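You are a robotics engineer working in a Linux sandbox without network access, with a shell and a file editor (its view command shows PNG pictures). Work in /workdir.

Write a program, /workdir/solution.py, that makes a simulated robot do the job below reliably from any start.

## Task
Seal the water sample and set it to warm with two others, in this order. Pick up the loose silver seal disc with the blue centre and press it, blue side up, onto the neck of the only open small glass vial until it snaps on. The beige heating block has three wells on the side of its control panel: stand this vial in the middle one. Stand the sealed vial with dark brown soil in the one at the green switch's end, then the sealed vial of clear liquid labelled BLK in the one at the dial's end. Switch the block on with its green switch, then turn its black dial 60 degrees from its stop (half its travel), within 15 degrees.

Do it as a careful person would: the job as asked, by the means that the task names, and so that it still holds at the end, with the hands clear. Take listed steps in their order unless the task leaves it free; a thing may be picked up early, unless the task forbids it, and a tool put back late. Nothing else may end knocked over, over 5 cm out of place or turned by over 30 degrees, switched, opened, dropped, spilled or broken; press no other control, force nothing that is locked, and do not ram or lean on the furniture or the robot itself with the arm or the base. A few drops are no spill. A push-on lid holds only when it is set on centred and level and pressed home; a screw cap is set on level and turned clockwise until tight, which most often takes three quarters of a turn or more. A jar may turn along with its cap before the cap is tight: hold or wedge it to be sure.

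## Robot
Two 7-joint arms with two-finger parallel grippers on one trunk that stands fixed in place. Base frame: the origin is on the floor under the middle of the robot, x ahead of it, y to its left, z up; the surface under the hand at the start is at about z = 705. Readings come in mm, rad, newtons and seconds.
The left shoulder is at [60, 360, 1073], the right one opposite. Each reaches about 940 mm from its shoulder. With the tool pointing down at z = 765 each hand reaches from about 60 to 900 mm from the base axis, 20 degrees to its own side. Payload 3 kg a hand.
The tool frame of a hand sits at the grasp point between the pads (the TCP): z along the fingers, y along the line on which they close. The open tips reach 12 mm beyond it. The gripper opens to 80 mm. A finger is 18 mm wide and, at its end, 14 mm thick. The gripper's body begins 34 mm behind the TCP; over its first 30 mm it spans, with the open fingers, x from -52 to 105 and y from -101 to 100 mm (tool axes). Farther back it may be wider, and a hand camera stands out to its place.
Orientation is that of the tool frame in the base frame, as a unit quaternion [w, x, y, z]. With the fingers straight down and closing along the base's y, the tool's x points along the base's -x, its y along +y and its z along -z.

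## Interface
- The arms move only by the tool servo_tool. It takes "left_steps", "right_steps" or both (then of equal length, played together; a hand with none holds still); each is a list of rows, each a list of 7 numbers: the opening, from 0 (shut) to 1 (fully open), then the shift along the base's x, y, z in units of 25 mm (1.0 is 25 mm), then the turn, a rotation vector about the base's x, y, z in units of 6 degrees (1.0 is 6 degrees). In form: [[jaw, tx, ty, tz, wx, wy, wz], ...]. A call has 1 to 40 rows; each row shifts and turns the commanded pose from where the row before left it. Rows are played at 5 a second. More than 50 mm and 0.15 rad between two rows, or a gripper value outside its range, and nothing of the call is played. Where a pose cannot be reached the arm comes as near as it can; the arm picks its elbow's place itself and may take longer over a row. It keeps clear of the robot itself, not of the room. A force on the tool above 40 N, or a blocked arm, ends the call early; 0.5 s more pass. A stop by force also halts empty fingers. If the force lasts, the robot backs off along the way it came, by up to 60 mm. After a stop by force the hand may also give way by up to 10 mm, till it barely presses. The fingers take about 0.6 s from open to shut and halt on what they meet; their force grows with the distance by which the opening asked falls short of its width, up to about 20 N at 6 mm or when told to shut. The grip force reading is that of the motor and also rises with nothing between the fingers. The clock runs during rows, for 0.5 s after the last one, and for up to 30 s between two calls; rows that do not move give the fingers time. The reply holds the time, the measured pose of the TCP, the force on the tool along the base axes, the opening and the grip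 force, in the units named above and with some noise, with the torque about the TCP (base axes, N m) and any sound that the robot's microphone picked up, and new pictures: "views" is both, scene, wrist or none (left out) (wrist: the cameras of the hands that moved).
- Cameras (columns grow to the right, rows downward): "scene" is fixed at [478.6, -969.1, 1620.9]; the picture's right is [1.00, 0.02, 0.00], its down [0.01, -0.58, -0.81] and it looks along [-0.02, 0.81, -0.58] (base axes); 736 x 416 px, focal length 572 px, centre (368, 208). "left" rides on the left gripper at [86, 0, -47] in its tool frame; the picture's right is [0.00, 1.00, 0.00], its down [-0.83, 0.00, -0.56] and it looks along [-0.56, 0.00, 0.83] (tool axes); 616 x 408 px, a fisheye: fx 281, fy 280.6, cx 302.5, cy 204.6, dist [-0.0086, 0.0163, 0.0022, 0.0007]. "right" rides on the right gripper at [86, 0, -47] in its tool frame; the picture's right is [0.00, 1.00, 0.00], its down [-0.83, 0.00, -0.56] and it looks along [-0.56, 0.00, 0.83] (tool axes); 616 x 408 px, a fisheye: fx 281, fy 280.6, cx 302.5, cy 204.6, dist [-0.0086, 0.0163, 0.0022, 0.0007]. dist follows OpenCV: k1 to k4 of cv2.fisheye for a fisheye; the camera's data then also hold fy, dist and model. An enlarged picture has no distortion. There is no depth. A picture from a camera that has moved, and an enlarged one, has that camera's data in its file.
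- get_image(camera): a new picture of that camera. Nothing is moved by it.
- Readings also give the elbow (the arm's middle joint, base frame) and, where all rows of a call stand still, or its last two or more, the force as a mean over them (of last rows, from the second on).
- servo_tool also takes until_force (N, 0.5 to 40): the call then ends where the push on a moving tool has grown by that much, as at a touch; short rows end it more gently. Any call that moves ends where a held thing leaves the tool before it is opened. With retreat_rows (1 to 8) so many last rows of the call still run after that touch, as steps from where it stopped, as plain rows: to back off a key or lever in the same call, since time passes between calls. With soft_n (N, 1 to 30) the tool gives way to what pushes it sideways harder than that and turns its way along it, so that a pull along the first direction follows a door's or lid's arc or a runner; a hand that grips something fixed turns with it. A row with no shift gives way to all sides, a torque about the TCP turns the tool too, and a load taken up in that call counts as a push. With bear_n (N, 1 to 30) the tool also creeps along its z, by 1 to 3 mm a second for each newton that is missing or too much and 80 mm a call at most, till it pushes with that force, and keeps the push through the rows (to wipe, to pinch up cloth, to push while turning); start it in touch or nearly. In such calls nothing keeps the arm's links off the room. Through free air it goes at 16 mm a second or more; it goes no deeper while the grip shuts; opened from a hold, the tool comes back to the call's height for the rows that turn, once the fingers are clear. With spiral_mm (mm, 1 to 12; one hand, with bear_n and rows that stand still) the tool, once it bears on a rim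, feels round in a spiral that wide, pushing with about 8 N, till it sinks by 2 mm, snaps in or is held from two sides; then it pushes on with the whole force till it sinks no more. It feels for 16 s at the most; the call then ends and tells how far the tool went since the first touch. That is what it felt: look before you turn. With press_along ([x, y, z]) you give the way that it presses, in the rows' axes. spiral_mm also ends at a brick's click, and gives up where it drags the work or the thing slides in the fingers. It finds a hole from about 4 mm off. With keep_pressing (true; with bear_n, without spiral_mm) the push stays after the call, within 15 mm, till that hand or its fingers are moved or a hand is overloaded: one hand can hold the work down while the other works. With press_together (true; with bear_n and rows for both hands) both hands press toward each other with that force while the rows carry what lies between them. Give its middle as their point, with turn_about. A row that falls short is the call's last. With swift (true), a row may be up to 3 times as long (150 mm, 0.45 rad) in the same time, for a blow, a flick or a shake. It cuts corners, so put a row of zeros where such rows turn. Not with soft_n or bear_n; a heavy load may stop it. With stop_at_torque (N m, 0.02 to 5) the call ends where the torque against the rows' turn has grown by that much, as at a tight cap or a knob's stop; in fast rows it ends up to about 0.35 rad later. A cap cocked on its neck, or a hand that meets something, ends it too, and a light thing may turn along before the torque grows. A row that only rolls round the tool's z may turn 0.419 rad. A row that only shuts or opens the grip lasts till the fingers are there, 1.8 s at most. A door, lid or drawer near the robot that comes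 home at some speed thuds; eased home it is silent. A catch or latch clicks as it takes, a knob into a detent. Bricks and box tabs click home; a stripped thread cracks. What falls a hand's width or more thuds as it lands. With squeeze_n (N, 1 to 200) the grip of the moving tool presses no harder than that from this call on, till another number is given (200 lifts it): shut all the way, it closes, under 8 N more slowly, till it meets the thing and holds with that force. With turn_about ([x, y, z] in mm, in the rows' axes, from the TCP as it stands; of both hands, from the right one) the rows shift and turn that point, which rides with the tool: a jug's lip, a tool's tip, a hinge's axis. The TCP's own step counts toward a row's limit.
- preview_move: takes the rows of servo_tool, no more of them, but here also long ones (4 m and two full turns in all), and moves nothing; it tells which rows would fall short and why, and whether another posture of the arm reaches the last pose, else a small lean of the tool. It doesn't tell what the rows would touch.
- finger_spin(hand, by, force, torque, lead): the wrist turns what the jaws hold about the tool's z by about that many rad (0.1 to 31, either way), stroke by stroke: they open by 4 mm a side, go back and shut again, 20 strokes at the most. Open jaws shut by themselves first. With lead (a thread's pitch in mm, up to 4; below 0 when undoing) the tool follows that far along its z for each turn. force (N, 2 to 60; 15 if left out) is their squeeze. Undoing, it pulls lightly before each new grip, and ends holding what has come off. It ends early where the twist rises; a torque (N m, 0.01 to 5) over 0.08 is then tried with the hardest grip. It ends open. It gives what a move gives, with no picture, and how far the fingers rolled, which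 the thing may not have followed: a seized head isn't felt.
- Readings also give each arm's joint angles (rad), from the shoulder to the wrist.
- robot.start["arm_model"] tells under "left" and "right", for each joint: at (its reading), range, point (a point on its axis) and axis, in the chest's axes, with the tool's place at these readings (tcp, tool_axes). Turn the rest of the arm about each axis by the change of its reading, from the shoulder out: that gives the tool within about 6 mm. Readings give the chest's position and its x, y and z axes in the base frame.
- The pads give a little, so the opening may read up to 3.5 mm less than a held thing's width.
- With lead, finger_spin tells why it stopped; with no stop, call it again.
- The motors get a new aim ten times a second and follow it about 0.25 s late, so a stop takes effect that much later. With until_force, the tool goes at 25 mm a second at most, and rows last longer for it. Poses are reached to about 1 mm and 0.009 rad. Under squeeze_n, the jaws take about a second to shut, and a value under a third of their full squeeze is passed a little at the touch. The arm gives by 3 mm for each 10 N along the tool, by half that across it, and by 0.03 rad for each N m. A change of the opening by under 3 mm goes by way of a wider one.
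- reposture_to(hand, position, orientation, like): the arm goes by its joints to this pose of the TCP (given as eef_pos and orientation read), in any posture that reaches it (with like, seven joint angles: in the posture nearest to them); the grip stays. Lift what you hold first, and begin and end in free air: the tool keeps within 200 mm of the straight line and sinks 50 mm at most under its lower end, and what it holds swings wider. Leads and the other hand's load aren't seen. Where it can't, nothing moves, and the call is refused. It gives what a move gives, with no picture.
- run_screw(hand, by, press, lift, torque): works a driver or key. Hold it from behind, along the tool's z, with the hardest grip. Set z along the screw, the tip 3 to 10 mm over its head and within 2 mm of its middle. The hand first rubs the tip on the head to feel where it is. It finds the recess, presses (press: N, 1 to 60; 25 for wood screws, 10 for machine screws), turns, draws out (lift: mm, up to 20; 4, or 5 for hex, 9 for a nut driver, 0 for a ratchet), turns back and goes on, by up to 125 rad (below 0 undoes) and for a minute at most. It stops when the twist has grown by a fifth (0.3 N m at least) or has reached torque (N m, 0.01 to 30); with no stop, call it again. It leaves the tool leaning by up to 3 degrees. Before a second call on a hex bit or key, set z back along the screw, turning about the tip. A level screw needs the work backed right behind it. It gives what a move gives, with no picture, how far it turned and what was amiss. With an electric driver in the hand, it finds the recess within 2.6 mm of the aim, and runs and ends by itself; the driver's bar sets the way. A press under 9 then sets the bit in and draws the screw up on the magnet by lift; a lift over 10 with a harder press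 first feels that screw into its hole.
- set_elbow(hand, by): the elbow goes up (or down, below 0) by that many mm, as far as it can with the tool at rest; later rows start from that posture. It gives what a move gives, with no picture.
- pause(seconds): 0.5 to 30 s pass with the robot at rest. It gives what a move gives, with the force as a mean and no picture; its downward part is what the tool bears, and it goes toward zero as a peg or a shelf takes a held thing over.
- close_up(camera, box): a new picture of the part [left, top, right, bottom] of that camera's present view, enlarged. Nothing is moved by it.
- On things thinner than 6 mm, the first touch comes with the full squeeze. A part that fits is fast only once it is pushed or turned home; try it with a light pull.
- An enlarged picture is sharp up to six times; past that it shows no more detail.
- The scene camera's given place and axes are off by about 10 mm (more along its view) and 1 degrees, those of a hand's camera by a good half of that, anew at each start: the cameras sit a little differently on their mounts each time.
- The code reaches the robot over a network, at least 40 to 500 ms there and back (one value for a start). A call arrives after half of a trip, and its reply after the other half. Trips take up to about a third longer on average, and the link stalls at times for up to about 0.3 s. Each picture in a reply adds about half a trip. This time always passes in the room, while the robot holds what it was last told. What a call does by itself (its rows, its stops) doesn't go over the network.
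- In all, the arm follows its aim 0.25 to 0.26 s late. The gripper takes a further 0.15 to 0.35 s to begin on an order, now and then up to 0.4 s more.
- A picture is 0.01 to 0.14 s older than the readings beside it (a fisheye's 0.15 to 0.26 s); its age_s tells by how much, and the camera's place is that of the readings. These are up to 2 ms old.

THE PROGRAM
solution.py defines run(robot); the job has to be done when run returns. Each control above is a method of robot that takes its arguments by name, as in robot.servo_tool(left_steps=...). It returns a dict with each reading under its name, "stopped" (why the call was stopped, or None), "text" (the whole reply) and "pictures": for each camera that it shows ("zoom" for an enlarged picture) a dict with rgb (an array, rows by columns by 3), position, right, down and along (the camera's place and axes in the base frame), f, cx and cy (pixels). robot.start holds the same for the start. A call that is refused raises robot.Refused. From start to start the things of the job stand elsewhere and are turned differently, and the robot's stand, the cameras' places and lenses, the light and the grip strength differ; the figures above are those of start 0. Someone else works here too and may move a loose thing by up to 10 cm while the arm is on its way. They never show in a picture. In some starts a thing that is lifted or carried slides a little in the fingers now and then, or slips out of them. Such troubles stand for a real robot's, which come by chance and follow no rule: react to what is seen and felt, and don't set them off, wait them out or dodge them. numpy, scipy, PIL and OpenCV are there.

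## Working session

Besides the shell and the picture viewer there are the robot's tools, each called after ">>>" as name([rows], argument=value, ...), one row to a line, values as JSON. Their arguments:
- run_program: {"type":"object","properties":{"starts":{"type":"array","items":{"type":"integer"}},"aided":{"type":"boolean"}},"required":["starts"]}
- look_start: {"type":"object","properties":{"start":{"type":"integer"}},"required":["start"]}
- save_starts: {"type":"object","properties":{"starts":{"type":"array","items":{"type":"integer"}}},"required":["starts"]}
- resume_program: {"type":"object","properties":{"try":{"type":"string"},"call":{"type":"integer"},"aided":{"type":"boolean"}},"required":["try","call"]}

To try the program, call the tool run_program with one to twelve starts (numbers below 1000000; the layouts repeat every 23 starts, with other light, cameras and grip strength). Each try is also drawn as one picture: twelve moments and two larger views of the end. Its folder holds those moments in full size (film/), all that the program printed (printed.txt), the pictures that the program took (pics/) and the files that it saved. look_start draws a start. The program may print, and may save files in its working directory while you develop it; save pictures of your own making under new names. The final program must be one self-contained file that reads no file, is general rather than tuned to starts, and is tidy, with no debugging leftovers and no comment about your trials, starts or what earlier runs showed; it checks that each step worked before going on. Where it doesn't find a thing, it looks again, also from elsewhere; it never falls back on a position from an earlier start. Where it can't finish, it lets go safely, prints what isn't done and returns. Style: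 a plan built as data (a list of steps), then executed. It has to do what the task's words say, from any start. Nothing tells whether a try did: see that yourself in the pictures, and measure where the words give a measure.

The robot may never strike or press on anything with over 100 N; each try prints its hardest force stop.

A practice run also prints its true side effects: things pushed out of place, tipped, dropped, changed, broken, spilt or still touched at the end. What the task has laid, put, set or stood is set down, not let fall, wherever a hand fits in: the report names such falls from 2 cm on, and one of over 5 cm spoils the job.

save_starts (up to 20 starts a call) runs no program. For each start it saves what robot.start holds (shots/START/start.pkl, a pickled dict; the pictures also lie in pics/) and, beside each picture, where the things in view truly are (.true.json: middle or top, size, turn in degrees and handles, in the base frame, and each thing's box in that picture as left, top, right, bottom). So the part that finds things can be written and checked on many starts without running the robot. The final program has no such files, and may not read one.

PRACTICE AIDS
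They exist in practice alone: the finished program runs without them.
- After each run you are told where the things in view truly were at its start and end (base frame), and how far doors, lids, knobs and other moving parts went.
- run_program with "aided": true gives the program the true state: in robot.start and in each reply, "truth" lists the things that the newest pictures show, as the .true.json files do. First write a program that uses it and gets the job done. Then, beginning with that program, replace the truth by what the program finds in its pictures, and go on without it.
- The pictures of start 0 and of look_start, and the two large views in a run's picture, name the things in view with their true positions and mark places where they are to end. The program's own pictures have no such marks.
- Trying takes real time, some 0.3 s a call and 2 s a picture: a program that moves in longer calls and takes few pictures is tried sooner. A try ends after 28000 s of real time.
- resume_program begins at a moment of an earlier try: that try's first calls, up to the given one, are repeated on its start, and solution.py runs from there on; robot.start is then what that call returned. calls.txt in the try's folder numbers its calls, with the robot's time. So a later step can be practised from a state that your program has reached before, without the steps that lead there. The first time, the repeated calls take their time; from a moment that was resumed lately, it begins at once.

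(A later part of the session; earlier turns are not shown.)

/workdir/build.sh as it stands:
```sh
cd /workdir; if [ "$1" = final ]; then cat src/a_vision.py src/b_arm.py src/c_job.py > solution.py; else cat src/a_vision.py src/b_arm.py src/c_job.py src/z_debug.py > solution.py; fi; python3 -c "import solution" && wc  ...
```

```bash
cd /workdir && sed -n 1,330p src/c_job.py
```

```text
# Poses (x, y, z, yaw, tilt) that show the whole bench from many sides.
SURVEY = [(470, 190, 990, 180, 19), (490, -100, 990, 180, 19), (440, -150, 900, 135, 0),
          (420, -90, 960, 95, 32), (440, 130, 940, 70, 5), (370, 40, 990, 15, 19)]
BENCH_MIDDLE, BENCH_RIGHT = np.array([[480.0, 20.0], [420.0, -200.0]])
LOOKING_ROUND = [(-85, 95, 0), (-95, -95, 0), (10, 0, 0)]
BLOCK_VIEWS = [(690, 100, 975, 10, 32), (650, 170, 990, 10, 38), (660, 40, 990, 5, 38)]
READY, ASIDE, PARKED, HANDOVER = (480, 130, 1030), (430, 270, 1080), (380, -500, 1080), (450, 0, 1000)
# Postures of the left arm, as joint angles: at work, and when it hands something over.
ELBOW_INWARD, GIVING = (2.2, 0.7, -1.85, 2.3, 0.75, 1.2, -0.05), (2.35, 0.15, -1.8, 2.45, 1.65, 0.95, -0.7)
VIAL_TILT, STEEP_TILT, FALLEN_TILTS, PANEL_TILT = 40.0, 10.0, (-20.0, 10.0), 35.0
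VIAL_GRIP, VIAL_OPENING, DISC_OPENING = 62.0, 44.0, 38.0
DISC_SQUEEZE, DIAL_SQUEEZE, FULL_SQUEEZE = 5.0, 7.5, 200.0
FINGERTIP, CLEAR_HEIGHT = 12.0, 125.0


def facing(direction):
    """The yaw, within the hand's range, that puts the camera toward a direction."""
    return np.clip((np.degrees(np.arctan2(direction[1], direction[0])) + 80) % 360 - 80, -60, 260)


class Job:
    """What is known of the bench, and the steps of the job."""

    def __init__(self, robot):
        self.robot = robot
        self.arm, self.other = Arm(robot, "left"), Arm(robot, "right")
        self.eye = Eye(self.arm)
        self.bench = BENCH_GUESS
        self.first_scene = self.scene = self.space = None
        self.places = {}
        self.capped, self.in_block = False, []
        self.mouth, self.heading = None, 0.0
        self.held = None
        self.attempt, self.failed = 0, []

    # ---------------------------------------------------------------- moving and looking

    def above(self, place, height):
        return np.array([place[0], place[1], self.bench + height])

    def rise(self):
        """Lift the hand, and what it holds, over everything that stands on the bench."""
        pose = self.arm.pose
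        height = self.bench + CLEAR_HEIGHT + (VIAL_GRIP if self.held and self.held["name"] != "disc" else 30)
        if pose[2] < height - 5:
            self.arm.travel((*pose[:2], height, *pose[3:]), pace=20)

    def unwind(self):
        """Bring the arm, by its joints and high over the bench, to the posture from which it works at ease."""
        self.arm.shift(max(self.bench + 280 - self.arm.position[2], 0) * UP, pace=25)
        self.arm.reposture(READY, attitude(180, 0), ELBOW_INWARD)

    def go(self, *stops, then=(), pace=32.0):
        """Go over the bench by way of the stops, in a posture that also suits the poses that come `then`."""
        self.rise()
        if self.arm.foresee(*stops, *then)[0] > 1.8:
            self.unwind()
        self.arm.prepare(*stops, *then)
        self.arm.travel(*stops, pace=pace)

    def views_from(self, poses):
        views = []
        for index, pose in enumerate(poses):
            self.go(pose, then=poses[index + 1:index + 3])
            views.append(self.eye.look())
        self.eye.white = np.median([view.white for view in views], axis=0)
        return views

    def survey_poses(self):
        offset = np.array([(0, 0, 0), (-35, 30, 20), (35, -30, -20), (0, 0, 40)][self.attempt % 4] + (0, 0))
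        return [pose + offset for pose in SURVEY]

    def survey(self):
        views = self.views_from(self.survey_poses())
        if calibrate(views, self.eye.mount) > 0.6:
            self.eye.mount[:] = 0
            raise Setback("the views of the bench do not agree")
        space = Space(self.above(BENCH_MIDDLE, 0), views)
        tops = [dot[2] for dot in Scene(views, self.bench).dots if dot[2] > self.bench + 50 and space.hemmed_in(dot) < 0.5]
        if not tops:
            raise Setback("no sealed vial stands free on the bench")
        self.bench = float(np.median(tops)) - SEALED_TOP
        self.first_scene, self.space, self.places = Scene(views, self.bench), Space(self.above(BENCH_MIDDLE, 0), []), {}
        missing = {"disc", "water", "soil", "blank"} - self.recognise(self.first_scene, BENCH_MIDDLE, BENCH_REACH)
        if missing and self.attempt < 2:
            raise Setback("not found: " + ", ".join(sorted(missing)))

    def recognise(self, scene, centre, half_size):
        """Note where the scene shows the things of the job. Gives the names of those that it shows."""
        self.scene = scene
        self.space.add(scene.views)
        dots = [dot for dot in scene.dots if self.space.hemmed_in(dot) < 0.75]
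        lying = [dot for dot in dots if abs(dot[2] - self.bench - DOT_RISE) < 5]
        standing = [(dot, scene.brownness(dot)) for dot in dots if abs(dot[2] - self.bench - SEALED_TOP) < 5]
        unsure = [dot for dot, brown in standing if brown is None]
        standing = sorted((pair for pair in standing if pair[1] is not None), key=lambda pair: pair[1])
        clear = [dot for dot, brown in standing if brown < -0.02]
        choices = {"soil": [dot for dot, brown in standing[::-1] if brown >= -0.02], "blank": clear, "water": clear}
        for name in set(choices) & set(self.places):
            choices[name] = choices[name] + [dot for dot in unsure if apart(dot, self.places[name]) < 12]
        if not self.capped:
            on_vial = [dot for dot in dots if "water" in self.places and apart(dot, self.places["water"]) < 12]
            unsealed = [place for place in scene.open_vials(centre, half_size) if self.space.hemmed_in(place) < 0.4]
            choices.update(disc=lying + on_vial, water=unsealed)
        wanted = [name for name in choices if name not in self.in_block and not (self.held and self.held["name"] == name)]
        pairs = [(apart(place, self.places[name]) + 40 * rank * (name == "water" and not self.capped)
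                  if name in self.places else 150 + rank, name, place)
                 for name in wanted for rank, place in enumerate(choices[name])]
        found = {}
        for cost, name, place in sorted(pairs, key=lambda pair: pair[0]):
            if name not in found and cost < 190 and all(apart(place, other) > 15 for other in found.values()):
                found[name] = place
        self.places.update(found)
        return set(found)

    def find(self, name):
        """Look round where a thing was last seen and, failing that, over the whole bench. Gives its place or None."""
        if name in self.places:
            centre = self.above(np.clip(self.places[name][:2], (360, -190), (600, 220)), 250)
            for yaw in (30, 60, 90, 120):
                poses = [(*(centre + rotation_z(np.radians(yaw)) @ offset), yaw, 19) for offset in LOOKING_ROUND]
                if self.arm.foresee(*poses)[0] < 1:
                    break
            if name in self.recognise(Scene(self.views_from(poses), self.bench), self.places[name], 140):
                return self.places[name]
            del self.places[name]
        self.recognise(Scene(self.views_from(self.survey_poses()), self.bench), BENCH_MIDDLE, BENCH_REACH)
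        return self.places.get(name)

    def find_block(self):
        view = self.views_from([BLOCK_VIEWS[self.attempt % len(BLOCK_VIEWS)]])[0]
        found = find_wells(view, self.bench)
        if found is None or green_spot(view, found[0] + rotation_z(found[1]) @ SWITCH, found[1]) is None:
            raise Setback("the heating block is not to be seen")
        self.mouth, self.heading = found
        self.space.add([view])
        self.go((*self.on_block((-45, 0, 85)), self.block_yaw, VIAL_TILT), then=[self.staging(WELLS[0])])
        found = refine_wells([self.eye.zoom(self.on_block(WELLS.mean(0)), 75)], self.mouth, self.heading)
        self.arm.travel(self.staging(WELLS[0]))
        if found is None:
            raise Setback("the wells are not clear to see")
        self.mouth, self.heading = found

    def on_block(self, offset):
        return self.mouth + rotation_z(self.heading) @ np.asarray(offset, float)

    @property
    def block_yaw(self):
        return float(np.degrees(self.heading))

    # ---------------------------------------------------------------- taking things up

    def other_vials(self, name):
        racked = [dot for dot in self.first_scene.dots if dot[2] > self.bench + 60 and self.space.hemmed_in(dot) > 0.75]
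        return racked + [place for other, place in self.places.items() if other not in (name, "disc", *self.in_block)]

    def best_approach(self, arm, name, grasp, tilts, preferred, yaws=range(-40, 251, 10)):
        """Poses over and at a grasp that leave the hand room and that the arm can follow; the first tilt is best."""
        gaps = self.space.gaps(self.other_vials(name), grasp)
        failed = [pose for pose in self.failed if apart(pose, grasp) < 15]
        over = self.above(grasp, CLEAR_HEIGHT + (VIAL_GRIP if self.held else 35))

        def merit(way):
            yaw, tilt = way
            room = np.minimum(gaps(grasp + HAND @ attitude(yaw, tilt).T), 25)
            failures = sum(abs(yaw - pose[3]) < 25 and abs(tilt - pose[4]) < 5 for pose in failed)
            return (3 * min(room.min(), 12) + 0.5 * room.min() + 2 * room.mean() - 5 * np.sum(room < 4)
                    - 0.08 * abs(yaw - preferred) - 30 * (tilt != tilts[0]) - 40 * failures)

        best = (-np.inf, None)
        for way in sorted(((yaw, tilt) for tilt in tilts for yaw in yaws), key=merit, reverse=True):
            if merit(way) > best[0]:
                poses = (*over, *way), (*grasp, *way)
                strain = arm.foresee(*poses)[0]
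                if strain < 1.7:
                    best = max(best, (merit(way) - 40 * max(strain - 1, 0), poses), key=lambda choice: choice[0])
        if best[1] is None:
            self.unwind()
            raise Setback(f"the arm cannot reach the {name}'s place")
        return best[1]

    def come_down(self, goal):
        """Lower the open hand round a thing, noting the pose if it meets something."""
        if self.arm.feel(goal - self.arm.position, 4, 5):
            self.failed.append(self.arm.pose)
            raise Setback("the hand met something on its way down")

    def confirm(self, name, dot, radius, slack):
        """Look closely at a thing's dot, which is to be level and within `slack` of where it was."""
        seen = self.eye.dot(dot, radius)
        if seen is None or apart(seen[0], dot) > slack or abs(seen[0][2] - dot[2]) > 6 or seen[1][2] < 0.97:
            self.failed.append(self.arm.pose)
            raise Setback(f"the {name} is not to be seen where it was")
        self.places[name] = seen[0]
        return seen

    def lost_hold(self):
        """If what was held has left the fingers: note to look for it under the hand, and give the step to go on at."""
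        if self.held is None:
            return None
        self.arm.play([], rest=3)
        if self.arm.width > 15:
            return None
        name, self.held = self.held["name"], None
        self.places[name] = self.arm.position
        if name == "disc":
            return Job.take_disc
        if min(apart(self.arm.position, self.on_block(well)) for well in WELLS) > 25:
            return Job.take_vial
        self.in_block.append(name)
        return Job.check_well

    def gauge(self):
        """Measure how the held thing sits in the fingers now: its dot and its axis, in the tool frame."""
        arm, held = self.arm, self.held
        for radius in (14, 40) if arm.width > 15 else ():
            seen = self.eye.dot(arm.position + arm.axes @ held["dot"], radius, arm.axes @ held["axis"])
            if seen is not None:
                held["dot"], held["axis"] = (seen[0] - arm.position) @ arm.axes, seen[1] @ arm.axes
                return
        raise Setback(f"the {held['name']} is not to be seen in the fingers")

    def shut_on(self, name, dot, normal, widths, squeeze):
        arm = self.arm
        arm.grip(0, squeeze_n=squeeze)
        if not widths[0] < arm.width < widths[1]:
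            arm.grip(VIAL_OPENING)
            raise Setback(f"the fingers did not close on the {name}")
        self.held = {"name": name, "dot": (dot - arm.position) @ arm.axes, "axis": normal @ arm.axes,
                     "skew": (normal - UP) @ arm.axes, "from": arm.pose}
        self.failed = []

    def take_disc(self):
        """Take the disc by its edge, from the bench or from the open vial."""
        arm, dot = self.arm, self.find("disc")
        if dot is None:
            raise Setback("the disc is not to be seen")
        on_vial = dot[2] > self.bench + 50
        height = SEALED_TOP if on_vial else DOT_RISE
        dot = self.above(dot, height)
        over, grasp = self.best_approach(arm, "disc", self.above(dot, height + FINGERTIP), [0, VIAL_TILT], 110)
        point = np.array([-6.5 * (grasp[4] > 0), 0, FINGERTIP - DOT_RISE])
        arm.opening = DISC_OPENING
        self.go(over, then=[grasp])
        dot = self.above(self.confirm("disc", dot, 30, 10)[0], height)
        arm.travel((*self.above(dot, 120 if on_vial else 100), *grasp[3:]))
        self.come_down(dot + 12 * UP - arm.axes @ point)
        upturned = half_hidden(self.eye.zoom(dot, 16), dot)
        dot = dot if upturned else self.confirm("disc", dot, 16, 6)[0]
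        arm.settle(dot + (0 if on_vial else 6) * UP, point, 0.6)
        if not on_vial and not arm.feel(-12 * UP, pace=1.5):
            raise Setback("the fingertips did not meet the bench")
        self.shut_on("disc", *((dot, -UP) if upturned else self.confirm("disc", dot, 14, 4)), (17, 24), DISC_SQUEEZE)

    def lift_disc(self):
        """Lift the disc. Unless it is held squarely and blue side up, lay it on a free place, to take it anew."""
        self.rise()
        if self.held["from"][4] > 10:
            self.move_to_free_place(FINGERTIP, self.held["from"][4])
            raise Setback("it has been laid on a free place, for a better hold", Job.take_disc)
        if self.held["axis"][2] > 0:
            self.turn_disc_over()
            raise Setback("it lay blue side down and has been turned over", Job.take_disc)

    def turn_disc_over(self):
        """Pass the disc to the other hand, which takes it from the blue side and lays it on a free place."""
        arm, other = self.arm, self.other
        place = self.space.free_place(self.other_vials("disc"), BENCH_RIGHT)
        arm.reposture(HANDOVER, attitude(-90, 60) @ rotation_z(np.pi / 2), GIVING)
        disc, along = arm.position + arm.axes @ (self.held["dot"] * (1, 0, 1)), arm.axes[:, 2]
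        other.opening = DISC_OPENING
        other.travel((*(disc + 150 * along + 60 * UP), 90, 90), (*(disc + 50 * along), 90, 120))
        other.settle(disc + 22 * along, tolerance=1.0)
        other.feel(-15 * along, pace=2.0)
        other.grip(0, squeeze_n=DISC_SQUEEZE)
        arm.grip(DISC_OPENING)
        self.held, self.places["disc"] = None, place
        try:
            arm.shift(-70 * along)
            arm.reposture(ASIDE, attitude(180, 0), ELBOW_INWARD)
            other.travel((*self.above(place, 260), 120, 0))
            over, down = self.best_approach(other, "disc", self.above(place, FINGERTIP), [0], 160)
            other.prepare(over, down)
            other.travel(over)
            other.feel(self.above(place, FINGERTIP + 12) - other.position, 4, 5)
            other.feel(-18 * UP, 2.0, 1.5)
        except (Setback, self.robot.Refused) as trouble:
            raise Setback(f"the other hand did not lay it down: {trouble}", Job.take_disc) from None
        finally:
            other.grip(DISC_OPENING)
            other.travel((*other.position[:2], self.bench + 260, *other.pose[3:]), (*PARKED, 180, 0))

    def take_vial(self, name):
        arm, dot = self.arm, self.find(name)
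        arm.opening = VIAL_OPENING
        if dot is None:
            self.take_fallen(name)
            return
        dot = self.above(dot, SEALED_TOP)
        over, grasp = self.best_approach(arm, name, self.above(dot, VIAL_GRIP), [VIAL_TILT, STEEP_TILT], 50)
        self.go(over, then=[grasp])
        dot = self.confirm(name, dot, 25, 10)[0]
        arm.travel((*(dot + 36 * UP), *grasp[3:]), pace=15)
        dot = self.confirm(name, dot, 16, 6)[0]
        hold = self.eye.in_view((SEALED_TOP - VIAL_GRIP) * UP @ arm.axes)
        self.come_down(dot - arm.axes @ hold)
        arm.settle(dot, hold, 0.6)
        self.shut_on(name, *self.confirm(name, dot, 14, 4), (19, 25), FULL_SQUEEZE)
        if name == "water" and self.last_sound() == "pop":
            self.let_go()
            raise Setback("the disc has come loose", Job.press_disc)

    def find_fallen(self, name):
        """The dot of a vial that lies on the bench, and the direction in which it faces."""
        for middle, along in self.scene.fallen_vials(self.first_scene, BENCH_MIDDLE):
            pose = (*self.above(middle + 70 * along, CLEAR_HEIGHT + 35), facing(along), 0)
            if self.arm.foresee(pose)[0] < 1.2:
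                self.go(pose)
                seen = self.eye.dot(middle + SEALED_TOP / 2 * along, 30, along)
                if seen is not None and seen[1] @ along > 0.85:
                    return self.above(seen[0], VIAL_RADIUS), unit(seen[1] * (1, 1, 0))
        raise Setback(f"the {name} vial is not to be seen")

    def take_fallen(self, name):
        """Take a vial that lies on the bench, with its cap on the camera's side of the hand."""
        arm = self.arm
        dot, along = self.find_fallen(name)
        offset = 4.5 * UP - 20 * along
```

```bash
cd /workdir && sed -n 331,650p src/c_job.py; cat src/z_debug.py
```

```text
        over, grasp = self.best_approach(arm, name, dot + offset, FALLEN_TILTS, facing(along), [facing(along)])
        arm.opening = 2 * VIAL_RADIUS + 10
        self.go(over, then=[grasp])
        self.come_down(dot + offset + 30 * UP)
        seen = self.eye.dot(dot, 16, along)
        dot = dot if seen is None else self.above(seen[0], VIAL_RADIUS)
        arm.settle(dot + offset + 28 * UP, tolerance=0.8)
        self.come_down(dot + offset)
        self.shut_on(name, dot, along, (19, 25), FULL_SQUEEZE)
        self.held["skew"] = np.zeros(3)

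    def lift_vial(self):
        """Lift the vial. Unless it is held as the wells call for, stand it on a free place, to take it anew."""
        self.rise()
        tilt, foot = self.gauge_vial()
        grip = np.linalg.norm(foot)
        if tilt > 80:
            self.move_to_free_place(VIAL_RADIUS + 4.5, tilt - 90)
            raise Setback("it has been laid on a free place, for a better hold", Job.take_vial)
        if abs(tilt - VIAL_TILT) > 18 or abs(grip - VIAL_GRIP) > 10:
            self.move_to_free_place(grip, tilt)
            raise Setback("it has been stood on a free place, for a better hold", Job.take_vial)

    def gauge_vial(self):
        """The hand's tilt at which the held vial is upright, and the vial's foot in the tool frame."""
        self.gauge()
        axis = unit((self.held["axis"] - self.held["skew"]) * (1, 0, 1))
        return np.degrees(np.arctan2(axis[0], -axis[2])), self.held["dot"] - SEALED_TOP * axis

    def upright_vial(self):
        """Tilt the hand so that the held vial hangs upright. Gives its foot in the tool frame."""
        for _ in range(3):
            tilt, foot = self.gauge_vial()
            error = np.radians(tilt - self.arm.pose[4])
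            if abs(error) > 0.5:
                raise Setback("the vial has turned too far in the fingers")
            if abs(error) < 0.015:
                break
            self.arm.shift(turn=error * self.arm.axes[:, 1])
        return foot

    def move_to_free_place(self, height, tilt):
        name = self.held["name"]
        place = self.space.free_place(self.other_vials(name), BENCH_MIDDLE)
        self.go((*self.above(place, CLEAR_HEIGHT + VIAL_GRIP + 10), 60, 20))
        self.held["from"] = np.array(self.best_approach(self.arm, name, self.above(place, height), [tilt], 40)[1])
        self.let_go()
        self.places[name] = place

    def let_go(self):
        """Set down what is held at the pose noted for it, and open the fingers."""
        arm = self.arm
        if self.held and arm.width > 15 and np.linalg.norm(arm.position - self.held["from"][:3]) > 3:
            pose = self.held["from"]
            self.go((*self.above(pose, CLEAR_HEIGHT + VIAL_GRIP), *pose[3:]), then=[pose])
            if self.held["name"] != "disc":
                arm.travel((*(pose[:3] + 25 * UP), *pose[3:]), pace=15)
                with suppress(Setback):
                    self.upright_vial()
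            arm.feel(pose[:3] - 15 * UP - arm.position)
        arm.grip(VIAL_OPENING)
        self.held = None

    # ---------------------------------------------------------------- sealing

    def last_sound(self):
        return next((sound for sound in reversed(self.arm.sounds) if sound in ("snap", "pop")), None)

    def locate_rim(self):
        """Look at the open vial from two sides, ending straight over it."""
        arm = self.arm
        yaw = self.held["from"][3] + (0, 0, -35, 35)[self.attempt % 4]
        rim = self.above(self.places["water"], RIM_TOP)
        aside = attitude(yaw, 0) @ (-10, 55, 0)
        aside *= np.sign(aside[:2] @ (BENCH_MIDDLE - rim[:2]) + 1e-6)
        self.go((*(rim + aside + 58 * UP), yaw, 0), then=[(*rim, yaw, 0)])
        first = self.eye.zoom(rim, 26)
        rim = find_rim(first, rim, 13)
        if rim is None:
            return None
        self.places["water"] = rim
        arm.travel((*(rim + 38 * UP), yaw, 0), pace=20)
        second = self.eye.zoom(rim, 18)
        again = find_rim(second, rim, 5)
        if again is None or apart(rim, again) > 3:
            return None
        return refine_rim([first, second], (rim + again) / 2, 3.0, 0.35)

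    def set_disc_on(self):
        """Set the disc lightly on the open vial and open the fingers."""
        arm = self.arm
        rim = self.locate_rim() if "water" in self.places else None
        if rim is None and self.find("water") is not None:
            rim = self.locate_rim()
        if rim is None:
            raise Setback("the open vial is not to be seen")
        self.places["water"] = rim
        self.gauge()
        lean = np.cross(arm.axes @ (self.held["axis"] - self.held["skew"]), UP)
        if np.linalg.norm(lean) > 0.05:
            arm.shift(turn=lean)
        arm.settle(rim + (DOT_RISE + 6) * UP, self.held["dot"], 0.4)
        self.gauge()
        arm.settle(rim + (DOT_RISE + 6) * UP, self.held["dot"], 0.6)
        if not arm.feel(-10 * UP, 2.0, 1.0):
            raise Setback("the disc did not meet the vial")
        arm.grip(28)
        self.held, self.capped = None, True
        del self.places["disc"]

    def press_disc(self):
        """Press on the disc's middle with the shut fingertips, until it is heard to snap on."""
        if self.last_sound() == "snap":
            return
        arm, rim = self.arm, self.above(self.places["water"], RIM_TOP)
        arm.travel((*arm.position[:2], rim[2] + 36, arm.pose[3], 0), (*(rim + 36 * UP), arm.pose[3], 0), pace=10)
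        seen = self.eye.dot(rim + DOT_RISE * UP) or self.eye.dot(rim + DOT_RISE * UP, 25)
        if seen is None or apart(seen[0], rim) > 3 or self.attempt % 3 == 2:
            self.capped = False
            self.places["disc"] = rim
            raise Setback("the disc does not sit right on the vial", Job.take_disc)
        arm.grip(0, squeeze_n=FULL_SQUEEZE)
        arm.settle(seen[0] + (FINGERTIP + 7) * UP, tolerance=0.6)
        arm.feel(-14 * UP, 9 + 3 * (self.attempt % 3), 0.8)
        arm.shift(12 * UP, pace=3)
        arm.opening = DISC_OPENING
        if self.last_sound() != "snap":
            raise Setback("the disc has not snapped on")

    # ---------------------------------------------------------------- the heating block

    def staging(self, well):
        return (*self.on_block(well + (-110, 0, 25 + VIAL_GRIP)), self.block_yaw + 10, VIAL_TILT)

    def carry_to(self, goal):
        start = self.arm.pose
        if apart(start, goal) > 150:
            via = (*self.space.way_round(start, goal), *(start + goal)[2:] / 2)
            if self.arm.foresee(via, goal)[0] < 1:
                self.go(via, then=[goal])
        self.go(goal)

    def lower_into(self, mouth, foot):
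        """Lower the held vial into a well, feeling round if it meets the edge."""
        arm = self.arm
        offsets = np.r_[np.zeros((1, 3)), level_circle(np.zeros(3), 1.4, 5), level_circle(np.zeros(3), 2.8, 8)]

        def depth():
            return mouth[2] - (arm.position + arm.axes @ foot)[2]

        for offset in offsets:
            arm.settle(mouth + offset + 3.5 * UP, foot, 0.45)
            arm.feel(-(WELL_DEPTH + 9) * UP, pace=3.0)
            if 6 < depth() < WELL_DEPTH - 3.5:
                arm.feel(-(WELL_DEPTH + 5 - depth()) * UP, 8, 2.0, soft_n=2)
            if depth() >= WELL_DEPTH - 3.5:
                return
            arm.shift((max(depth(), 0) + 6) * UP)
            foot = self.upright_vial()
        raise Setback("the vial does not go into its well")

    def stand_vial(self, well, swing):
        """Stand the held vial in a well, the hand swung so that its fingers pass the vial in the middle."""
        arm, yaw = self.arm, self.block_yaw + swing
        self.carry_to(self.staging(well))
        self.lift_vial()
        foot = self.upright_vial()
        tilt = arm.pose[4]
        hover = self.on_block(well) + 20 * UP - attitude(yaw, tilt) @ foot
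        self.go((*arm.position[:2], max(hover[2], arm.position[2]), yaw, tilt), (*hover, yaw, tilt), pace=20,
                then=[(*(hover - (20 + WELL_DEPTH) * UP), yaw, tilt), self.staging(well)])
        found = refine_wells([self.eye.zoom(self.on_block(WELLS[3]), 70)], self.mouth, self.heading, WELLS[3:],
                             shift_only=True)
        if found is None:
            self.find_block()
            raise Setback("the wells are not clear to see")
        self.lower_into(found[0] + rotation_z(self.heading) @ well, self.upright_vial())
        arm.grip(2 * VIAL_RADIUS + 5.5)
        self.in_block.append(self.held["name"])
        self.held = None
        arm.shift(-30 * arm.axes[:, 2] + 8 * UP, pace=6)
        arm.shift(25 * UP, rest=1)

    def check_well(self, well):
        """See that a vial stands in the well, on its floor."""
        arm, top = self.arm, self.on_block(well) + (SEALED_TOP - WELL_DEPTH) * UP
        if self.attempt:
            arm.travel((*self.on_block(well + (-40, 12 * (-1) ** self.attempt, 90)), self.block_yaw, 30), pace=20)
        seen = self.eye.dot(top)
        arm.travel(self.staging(well))
        if seen is None or apart(seen[0], top) > 7 or abs(seen[0][2] - top[2]) > 5:
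            if self.attempt % 3 < 2:
                raise Setback("the vial is not to be seen in its well")
            self.in_block.pop()
            raise Setback("the vial is not in its well", Job.take_vial)

    def face_panel(self, control):
        """Hold the hand before and over a control, where the camera sees it."""
        pose = (*self.on_block(control + (-44, 0, 65)), self.block_yaw, PANEL_TILT)
        over = (*pose[:2], self.bench + CLEAR_HEIGHT + 35, *pose[3:])
        if apart(self.arm.position, pose) > 30:
            self.go(over, then=[pose, (*self.on_block(control), *pose[3:])], pace=22)
        self.arm.travel(pose, pace=22)

    def is_on(self):
        return display_lit(self.eye.look(), self.on_block(DISPLAY), self.heading)

    def switch_on(self):
        """Press the upper half of the rocker with the edge of one fingertip."""
        arm = self.arm
        inward = rotation_z(self.heading) @ PANEL_IN
        arm.opening = DISC_OPENING
        self.face_panel(SWITCH + (0, (0, -15, 15)[self.attempt % 3], 0))
        if self.is_on():
            return
        if green_spot(self.eye.zoom(self.on_block(SWITCH), 30), self.on_block(SWITCH), self.heading) is None:
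            raise Setback("the green switch is not to be seen")
        upper_half = self.on_block(SWITCH + (5 + (0, 2, -1.5, 3)[self.attempt % 4]) * PANEL_UP)
        arm.settle(upper_half - 12 * inward, (8, -DISC_OPENING / 2 - 6, FINGERTIP), 0.6)
        arm.feel(20 * inward, 7 + 2 * self.attempt, 1.0)
        arm.shift(-15 * inward)
        self.face_panel(SWITCH)
        if not self.is_on():
            raise Setback("the display has not lit up")

    def read_dial(self):
        dial = self.on_block(DIAL)
        for aside in (0, 15, -15):
            self.face_panel(DIAL + (0, aside, 0))
            angle = pointer_angle(self.eye.zoom(self.on_block(DIAL - 15 * PANEL_IN), 26), dial, self.heading)
            if angle is not None and abs(angle) < np.radians(70):
                return angle
        raise Setback("the dial's pointer is not to be seen")

    def set_dial(self):
        """Turn the pointer, in short strokes, to straight up: the middle of its travel."""
        arm = self.arm
        inward = rotation_z(self.heading) @ PANEL_IN
        arm.opening = DISC_OPENING
        for _ in range(3):
            remaining = -self.read_dial()
            if abs(remaining) < np.radians(5):
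                return
            strokes = int(abs(remaining) / np.radians(33)) + 1
            stroke = remaining / strokes * inward
            grasp = self.on_block(DIAL) - 20.5 * inward
            arm.shift(turn=-stroke / 2)
            arm.settle(grasp - 21 * inward, tolerance=0.6)
            arm.feel(21 * inward, 4)
            arm.settle(grasp, tolerance=1.0)
            for count in range(strokes):
                if count:
                    arm.shift(turn=-stroke)
                arm.grip(0, squeeze_n=DIAL_SQUEEZE)
                if 14 < arm.width < 28:
                    arm.shift(turn=stroke)
                arm.grip(DISC_OPENING)
            arm.shift(-26 * inward)
            arm.shift(turn=-stroke / 2)
        raise Setback("the dial does not come to its middle")

    # ---------------------------------------------------------------- beginning and end

    def make_room(self):
        self.other.travel((*PARKED, *self.other.pose[3:]))
        self.unwind()

    def withdraw(self):
        self.go((*READY, 30, 19))


Step = namedtuple("Step", "words action thing details", defaults=(None, ()))


def stand_in_well(name, vial, place, well, swing):
    return [Step(f"pick up {vial}", Job.take_vial, name, (name,)),
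            Step(f"lift {vial}", Job.lift_vial, name),
            Step(f"stand {vial} in {place}", Job.stand_vial, name, (well, swing)),
            Step(f"check {place}", Job.check_well, name, (well,))]


PLAN = [
    Step("move the arms to their places", Job.make_room),
    Step("find the disc and the vials", Job.survey),
    Step("find the heating block", Job.find_block),
    Step("pick up the disc", Job.take_disc),
    Step("lift the disc, blue side up", Job.lift_disc),
    Step("set the disc on the open vial", Job.set_disc_on),
    Step("press the disc until it snaps on", Job.press_disc),
    *stand_in_well("water", "the water vial", "the middle well", WELLS[0], 0),
    *stand_in_well("soil", "the soil vial", "the well at the switch's end", WELLS[1], -10),
    *stand_in_well("blank", "the BLK vial", "the well at the dial's end", WELLS[2], 12),
    Step("switch the block on", Job.switch_on),
    Step("turn the dial by 60 degrees", Job.set_dial),
    Step("take the hand clear", Job.withdraw),
]
ATTEMPTS = 7


def run(robot):
    job, index, setbacks = Job(robot), 0, [0] * len(PLAN)
    while index < len(PLAN) and max(setbacks) < ATTEMPTS:
        step, job.attempt = PLAN[index], setbacks[index]
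        try:
            step.action(job, *step.details)
            index += 1
        except (Setback, robot.Refused) as trouble:
            print(f"{step.words}: {trouble}")
            setbacks[index] += 1
            redo = job.lost_hold() or getattr(trouble, "redo", None) or step.action
            index = next(i for i, other in enumerate(PLAN) if other.action is redo and other.thing in (step.thing, None))
    if index < len(PLAN):
        for action in (job.let_go, job.withdraw):
            try:
                action()
            except (Setback, robot.Refused) as trouble:
                print(trouble)
        print("Not done: " + "; ".join(step.words for step in PLAN[index:]))


# ---- debug tail
import pickle as _pk, sys as _sys, traceback as _tb
np.set_printoptions(precision=1, suppress=True, linewidth=170)
_LOG = []; _TXT = []
def _note(*a): _TXT.append(' '.join(str(x) for x in a))
class _Spy:
    def __init__(s, r): s._r = r; s.start = r.start; s.Refused = r.Refused; s.n = 0
    def __getattr__(s, name):
        f = getattr(s._r, name)
        def g(**k):
            s.n += 1
            fr = _sys._getframe(1); chain = []
            while fr and len(chain) < 5:
                if fr.f_code.co_name not in ('play', 'carry_out', '_run0', 'run', 'h', '<listcomp>') and fr.f_code.co_filename == g.__code__.co_filename: chain.append(fr.f_code.co_name)
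                fr = fr.f_back
            r = f(**k)
            pics = r.get('pictures') or {}
            _LOG.append(dict(n=s.n, call=name, chain=chain, pic=next(iter(pics.values()), None), reply={a: b for a, b in r.items() if a != 'pictures'}))
            if 'left_eef_pos' in r:
                extra = [l for l in r['text'].split('\n') if 'heard' in l]
                H = 'right' if 'right_steps' in k or k.get('hand') == 'right' else 'left'
                _note(s.n, 'R:' * (H == 'right') + '<'.join(chain[:3]), 't%.0f' % r['clock'], np.array(r[H + '_eef_pos']), 'F', np.array(r[H + '_ft_force']), 'w', r[H + '_gripper_width'], 'el %.0f' % r[H + '_elbow'][1], (r['stopped'] or '').replace('the force on the tool changed by as much as was asked', 'TOUCH').split('; the commanded')[0].replace('stopped in ', '').replace(' (left hand)', ''), *extra)
            else: _note(s.n, name, '<'.join(chain[:3]))
            return r
        return g
def _wrap(owner, name, show):
    get = (lambda n: owner[n]) if isinstance(owner, dict) else (lambda n: getattr(owner, n))
    f = get(name)
    def h(*a, **k):
        r = f(*a, **k); t = show(r, *a)
        if not (name == 'best_swivel' and t[0] <= 1): _note('    =', name, t)
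        return r
    if isinstance(owner, dict): owner[name] = h
    else: setattr(owner, name, h)
_G = globals()
_wrap(_G, 'dot_pose', lambda r, *a: r and (r[0].round(2).tolist(), np.degrees(r[1][:2]).round(1).tolist()))
_wrap(_G, 'refine_rim', lambda r, *a: r if r is None else r.round(2).tolist())
_wrap(_G, 'refine_wells', lambda r, *a: r and (r[0].round(2).tolist(), round(float(np.degrees(r[1])), 2)))
_wrap(_G, 'calibrate', lambda r, v, m: (round(r, 2), m[:3], np.degrees(m[3:])))
_wrap(Scene, 'fallen_vials', lambda r, *a: r[::2])
_wrap(Space, "way_round", lambda r, *a: r)
_wrap(_G, 'half_hidden', lambda r, *a: r)
_wrap(_G, 'pointer_angle', lambda r, *a: r and round(float(np.degrees(r)), 1))
_wrap(Job, 'recognise', lambda r, j, sc, *a: (round(j.bench, 1), {k: j.places[k].round().tolist() for k in r}, [(round(float(d[2]) - j.bench, 1), round(j.space.hemmed_in(d), 2), round(sc.brownness(d) or 9, 2)) for d in sc.dots]))
_wrap(Job, 'best_approach', lambda r, *a: r[0][3:])
_wrap(Linkage, 'best_swivel', lambda r, k, j, p: (round(float(k.strain(j, p)), 2), round(float(r[0]), 2), len(r[1])))
_wrap(Job, 'gauge', lambda r, j: (j.held['dot'].round(2).tolist(), np.degrees(j.held['axis'] - j.held['skew']).round(1).tolist()))
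_run0 = run
_print = print
def print(*a): _print(*a); _note('!!!', *a)
def run(robot):
    try: _run0(_Spy(robot))
    except Exception: print(_tb.format_exc()[-900:])
    finally:
        open('trace.txt', 'w').write('\n'.join(_TXT) + '\n'); _pk.dump(_LOG, open('log.pkl', 'wb'))
```

```bash
cd /workdir && sh build.sh && awk 'length > 120 {print FILENAME": "FNR": "length}' src/a_vision.py src/b_arm.py src/c_job.py; python3 -m pyflakes solution.py 2>&1 | head
```

```text
1511 solution.py
src/a_vision.py: 258: 121
src/a_vision.py: 462: 126
src/b_arm.py: 7: 123
src/c_job.py: 81: 123
src/c_job.py: 107: 122
src/c_job.py: 641: 121
python3.13: No module named pyflakes
```

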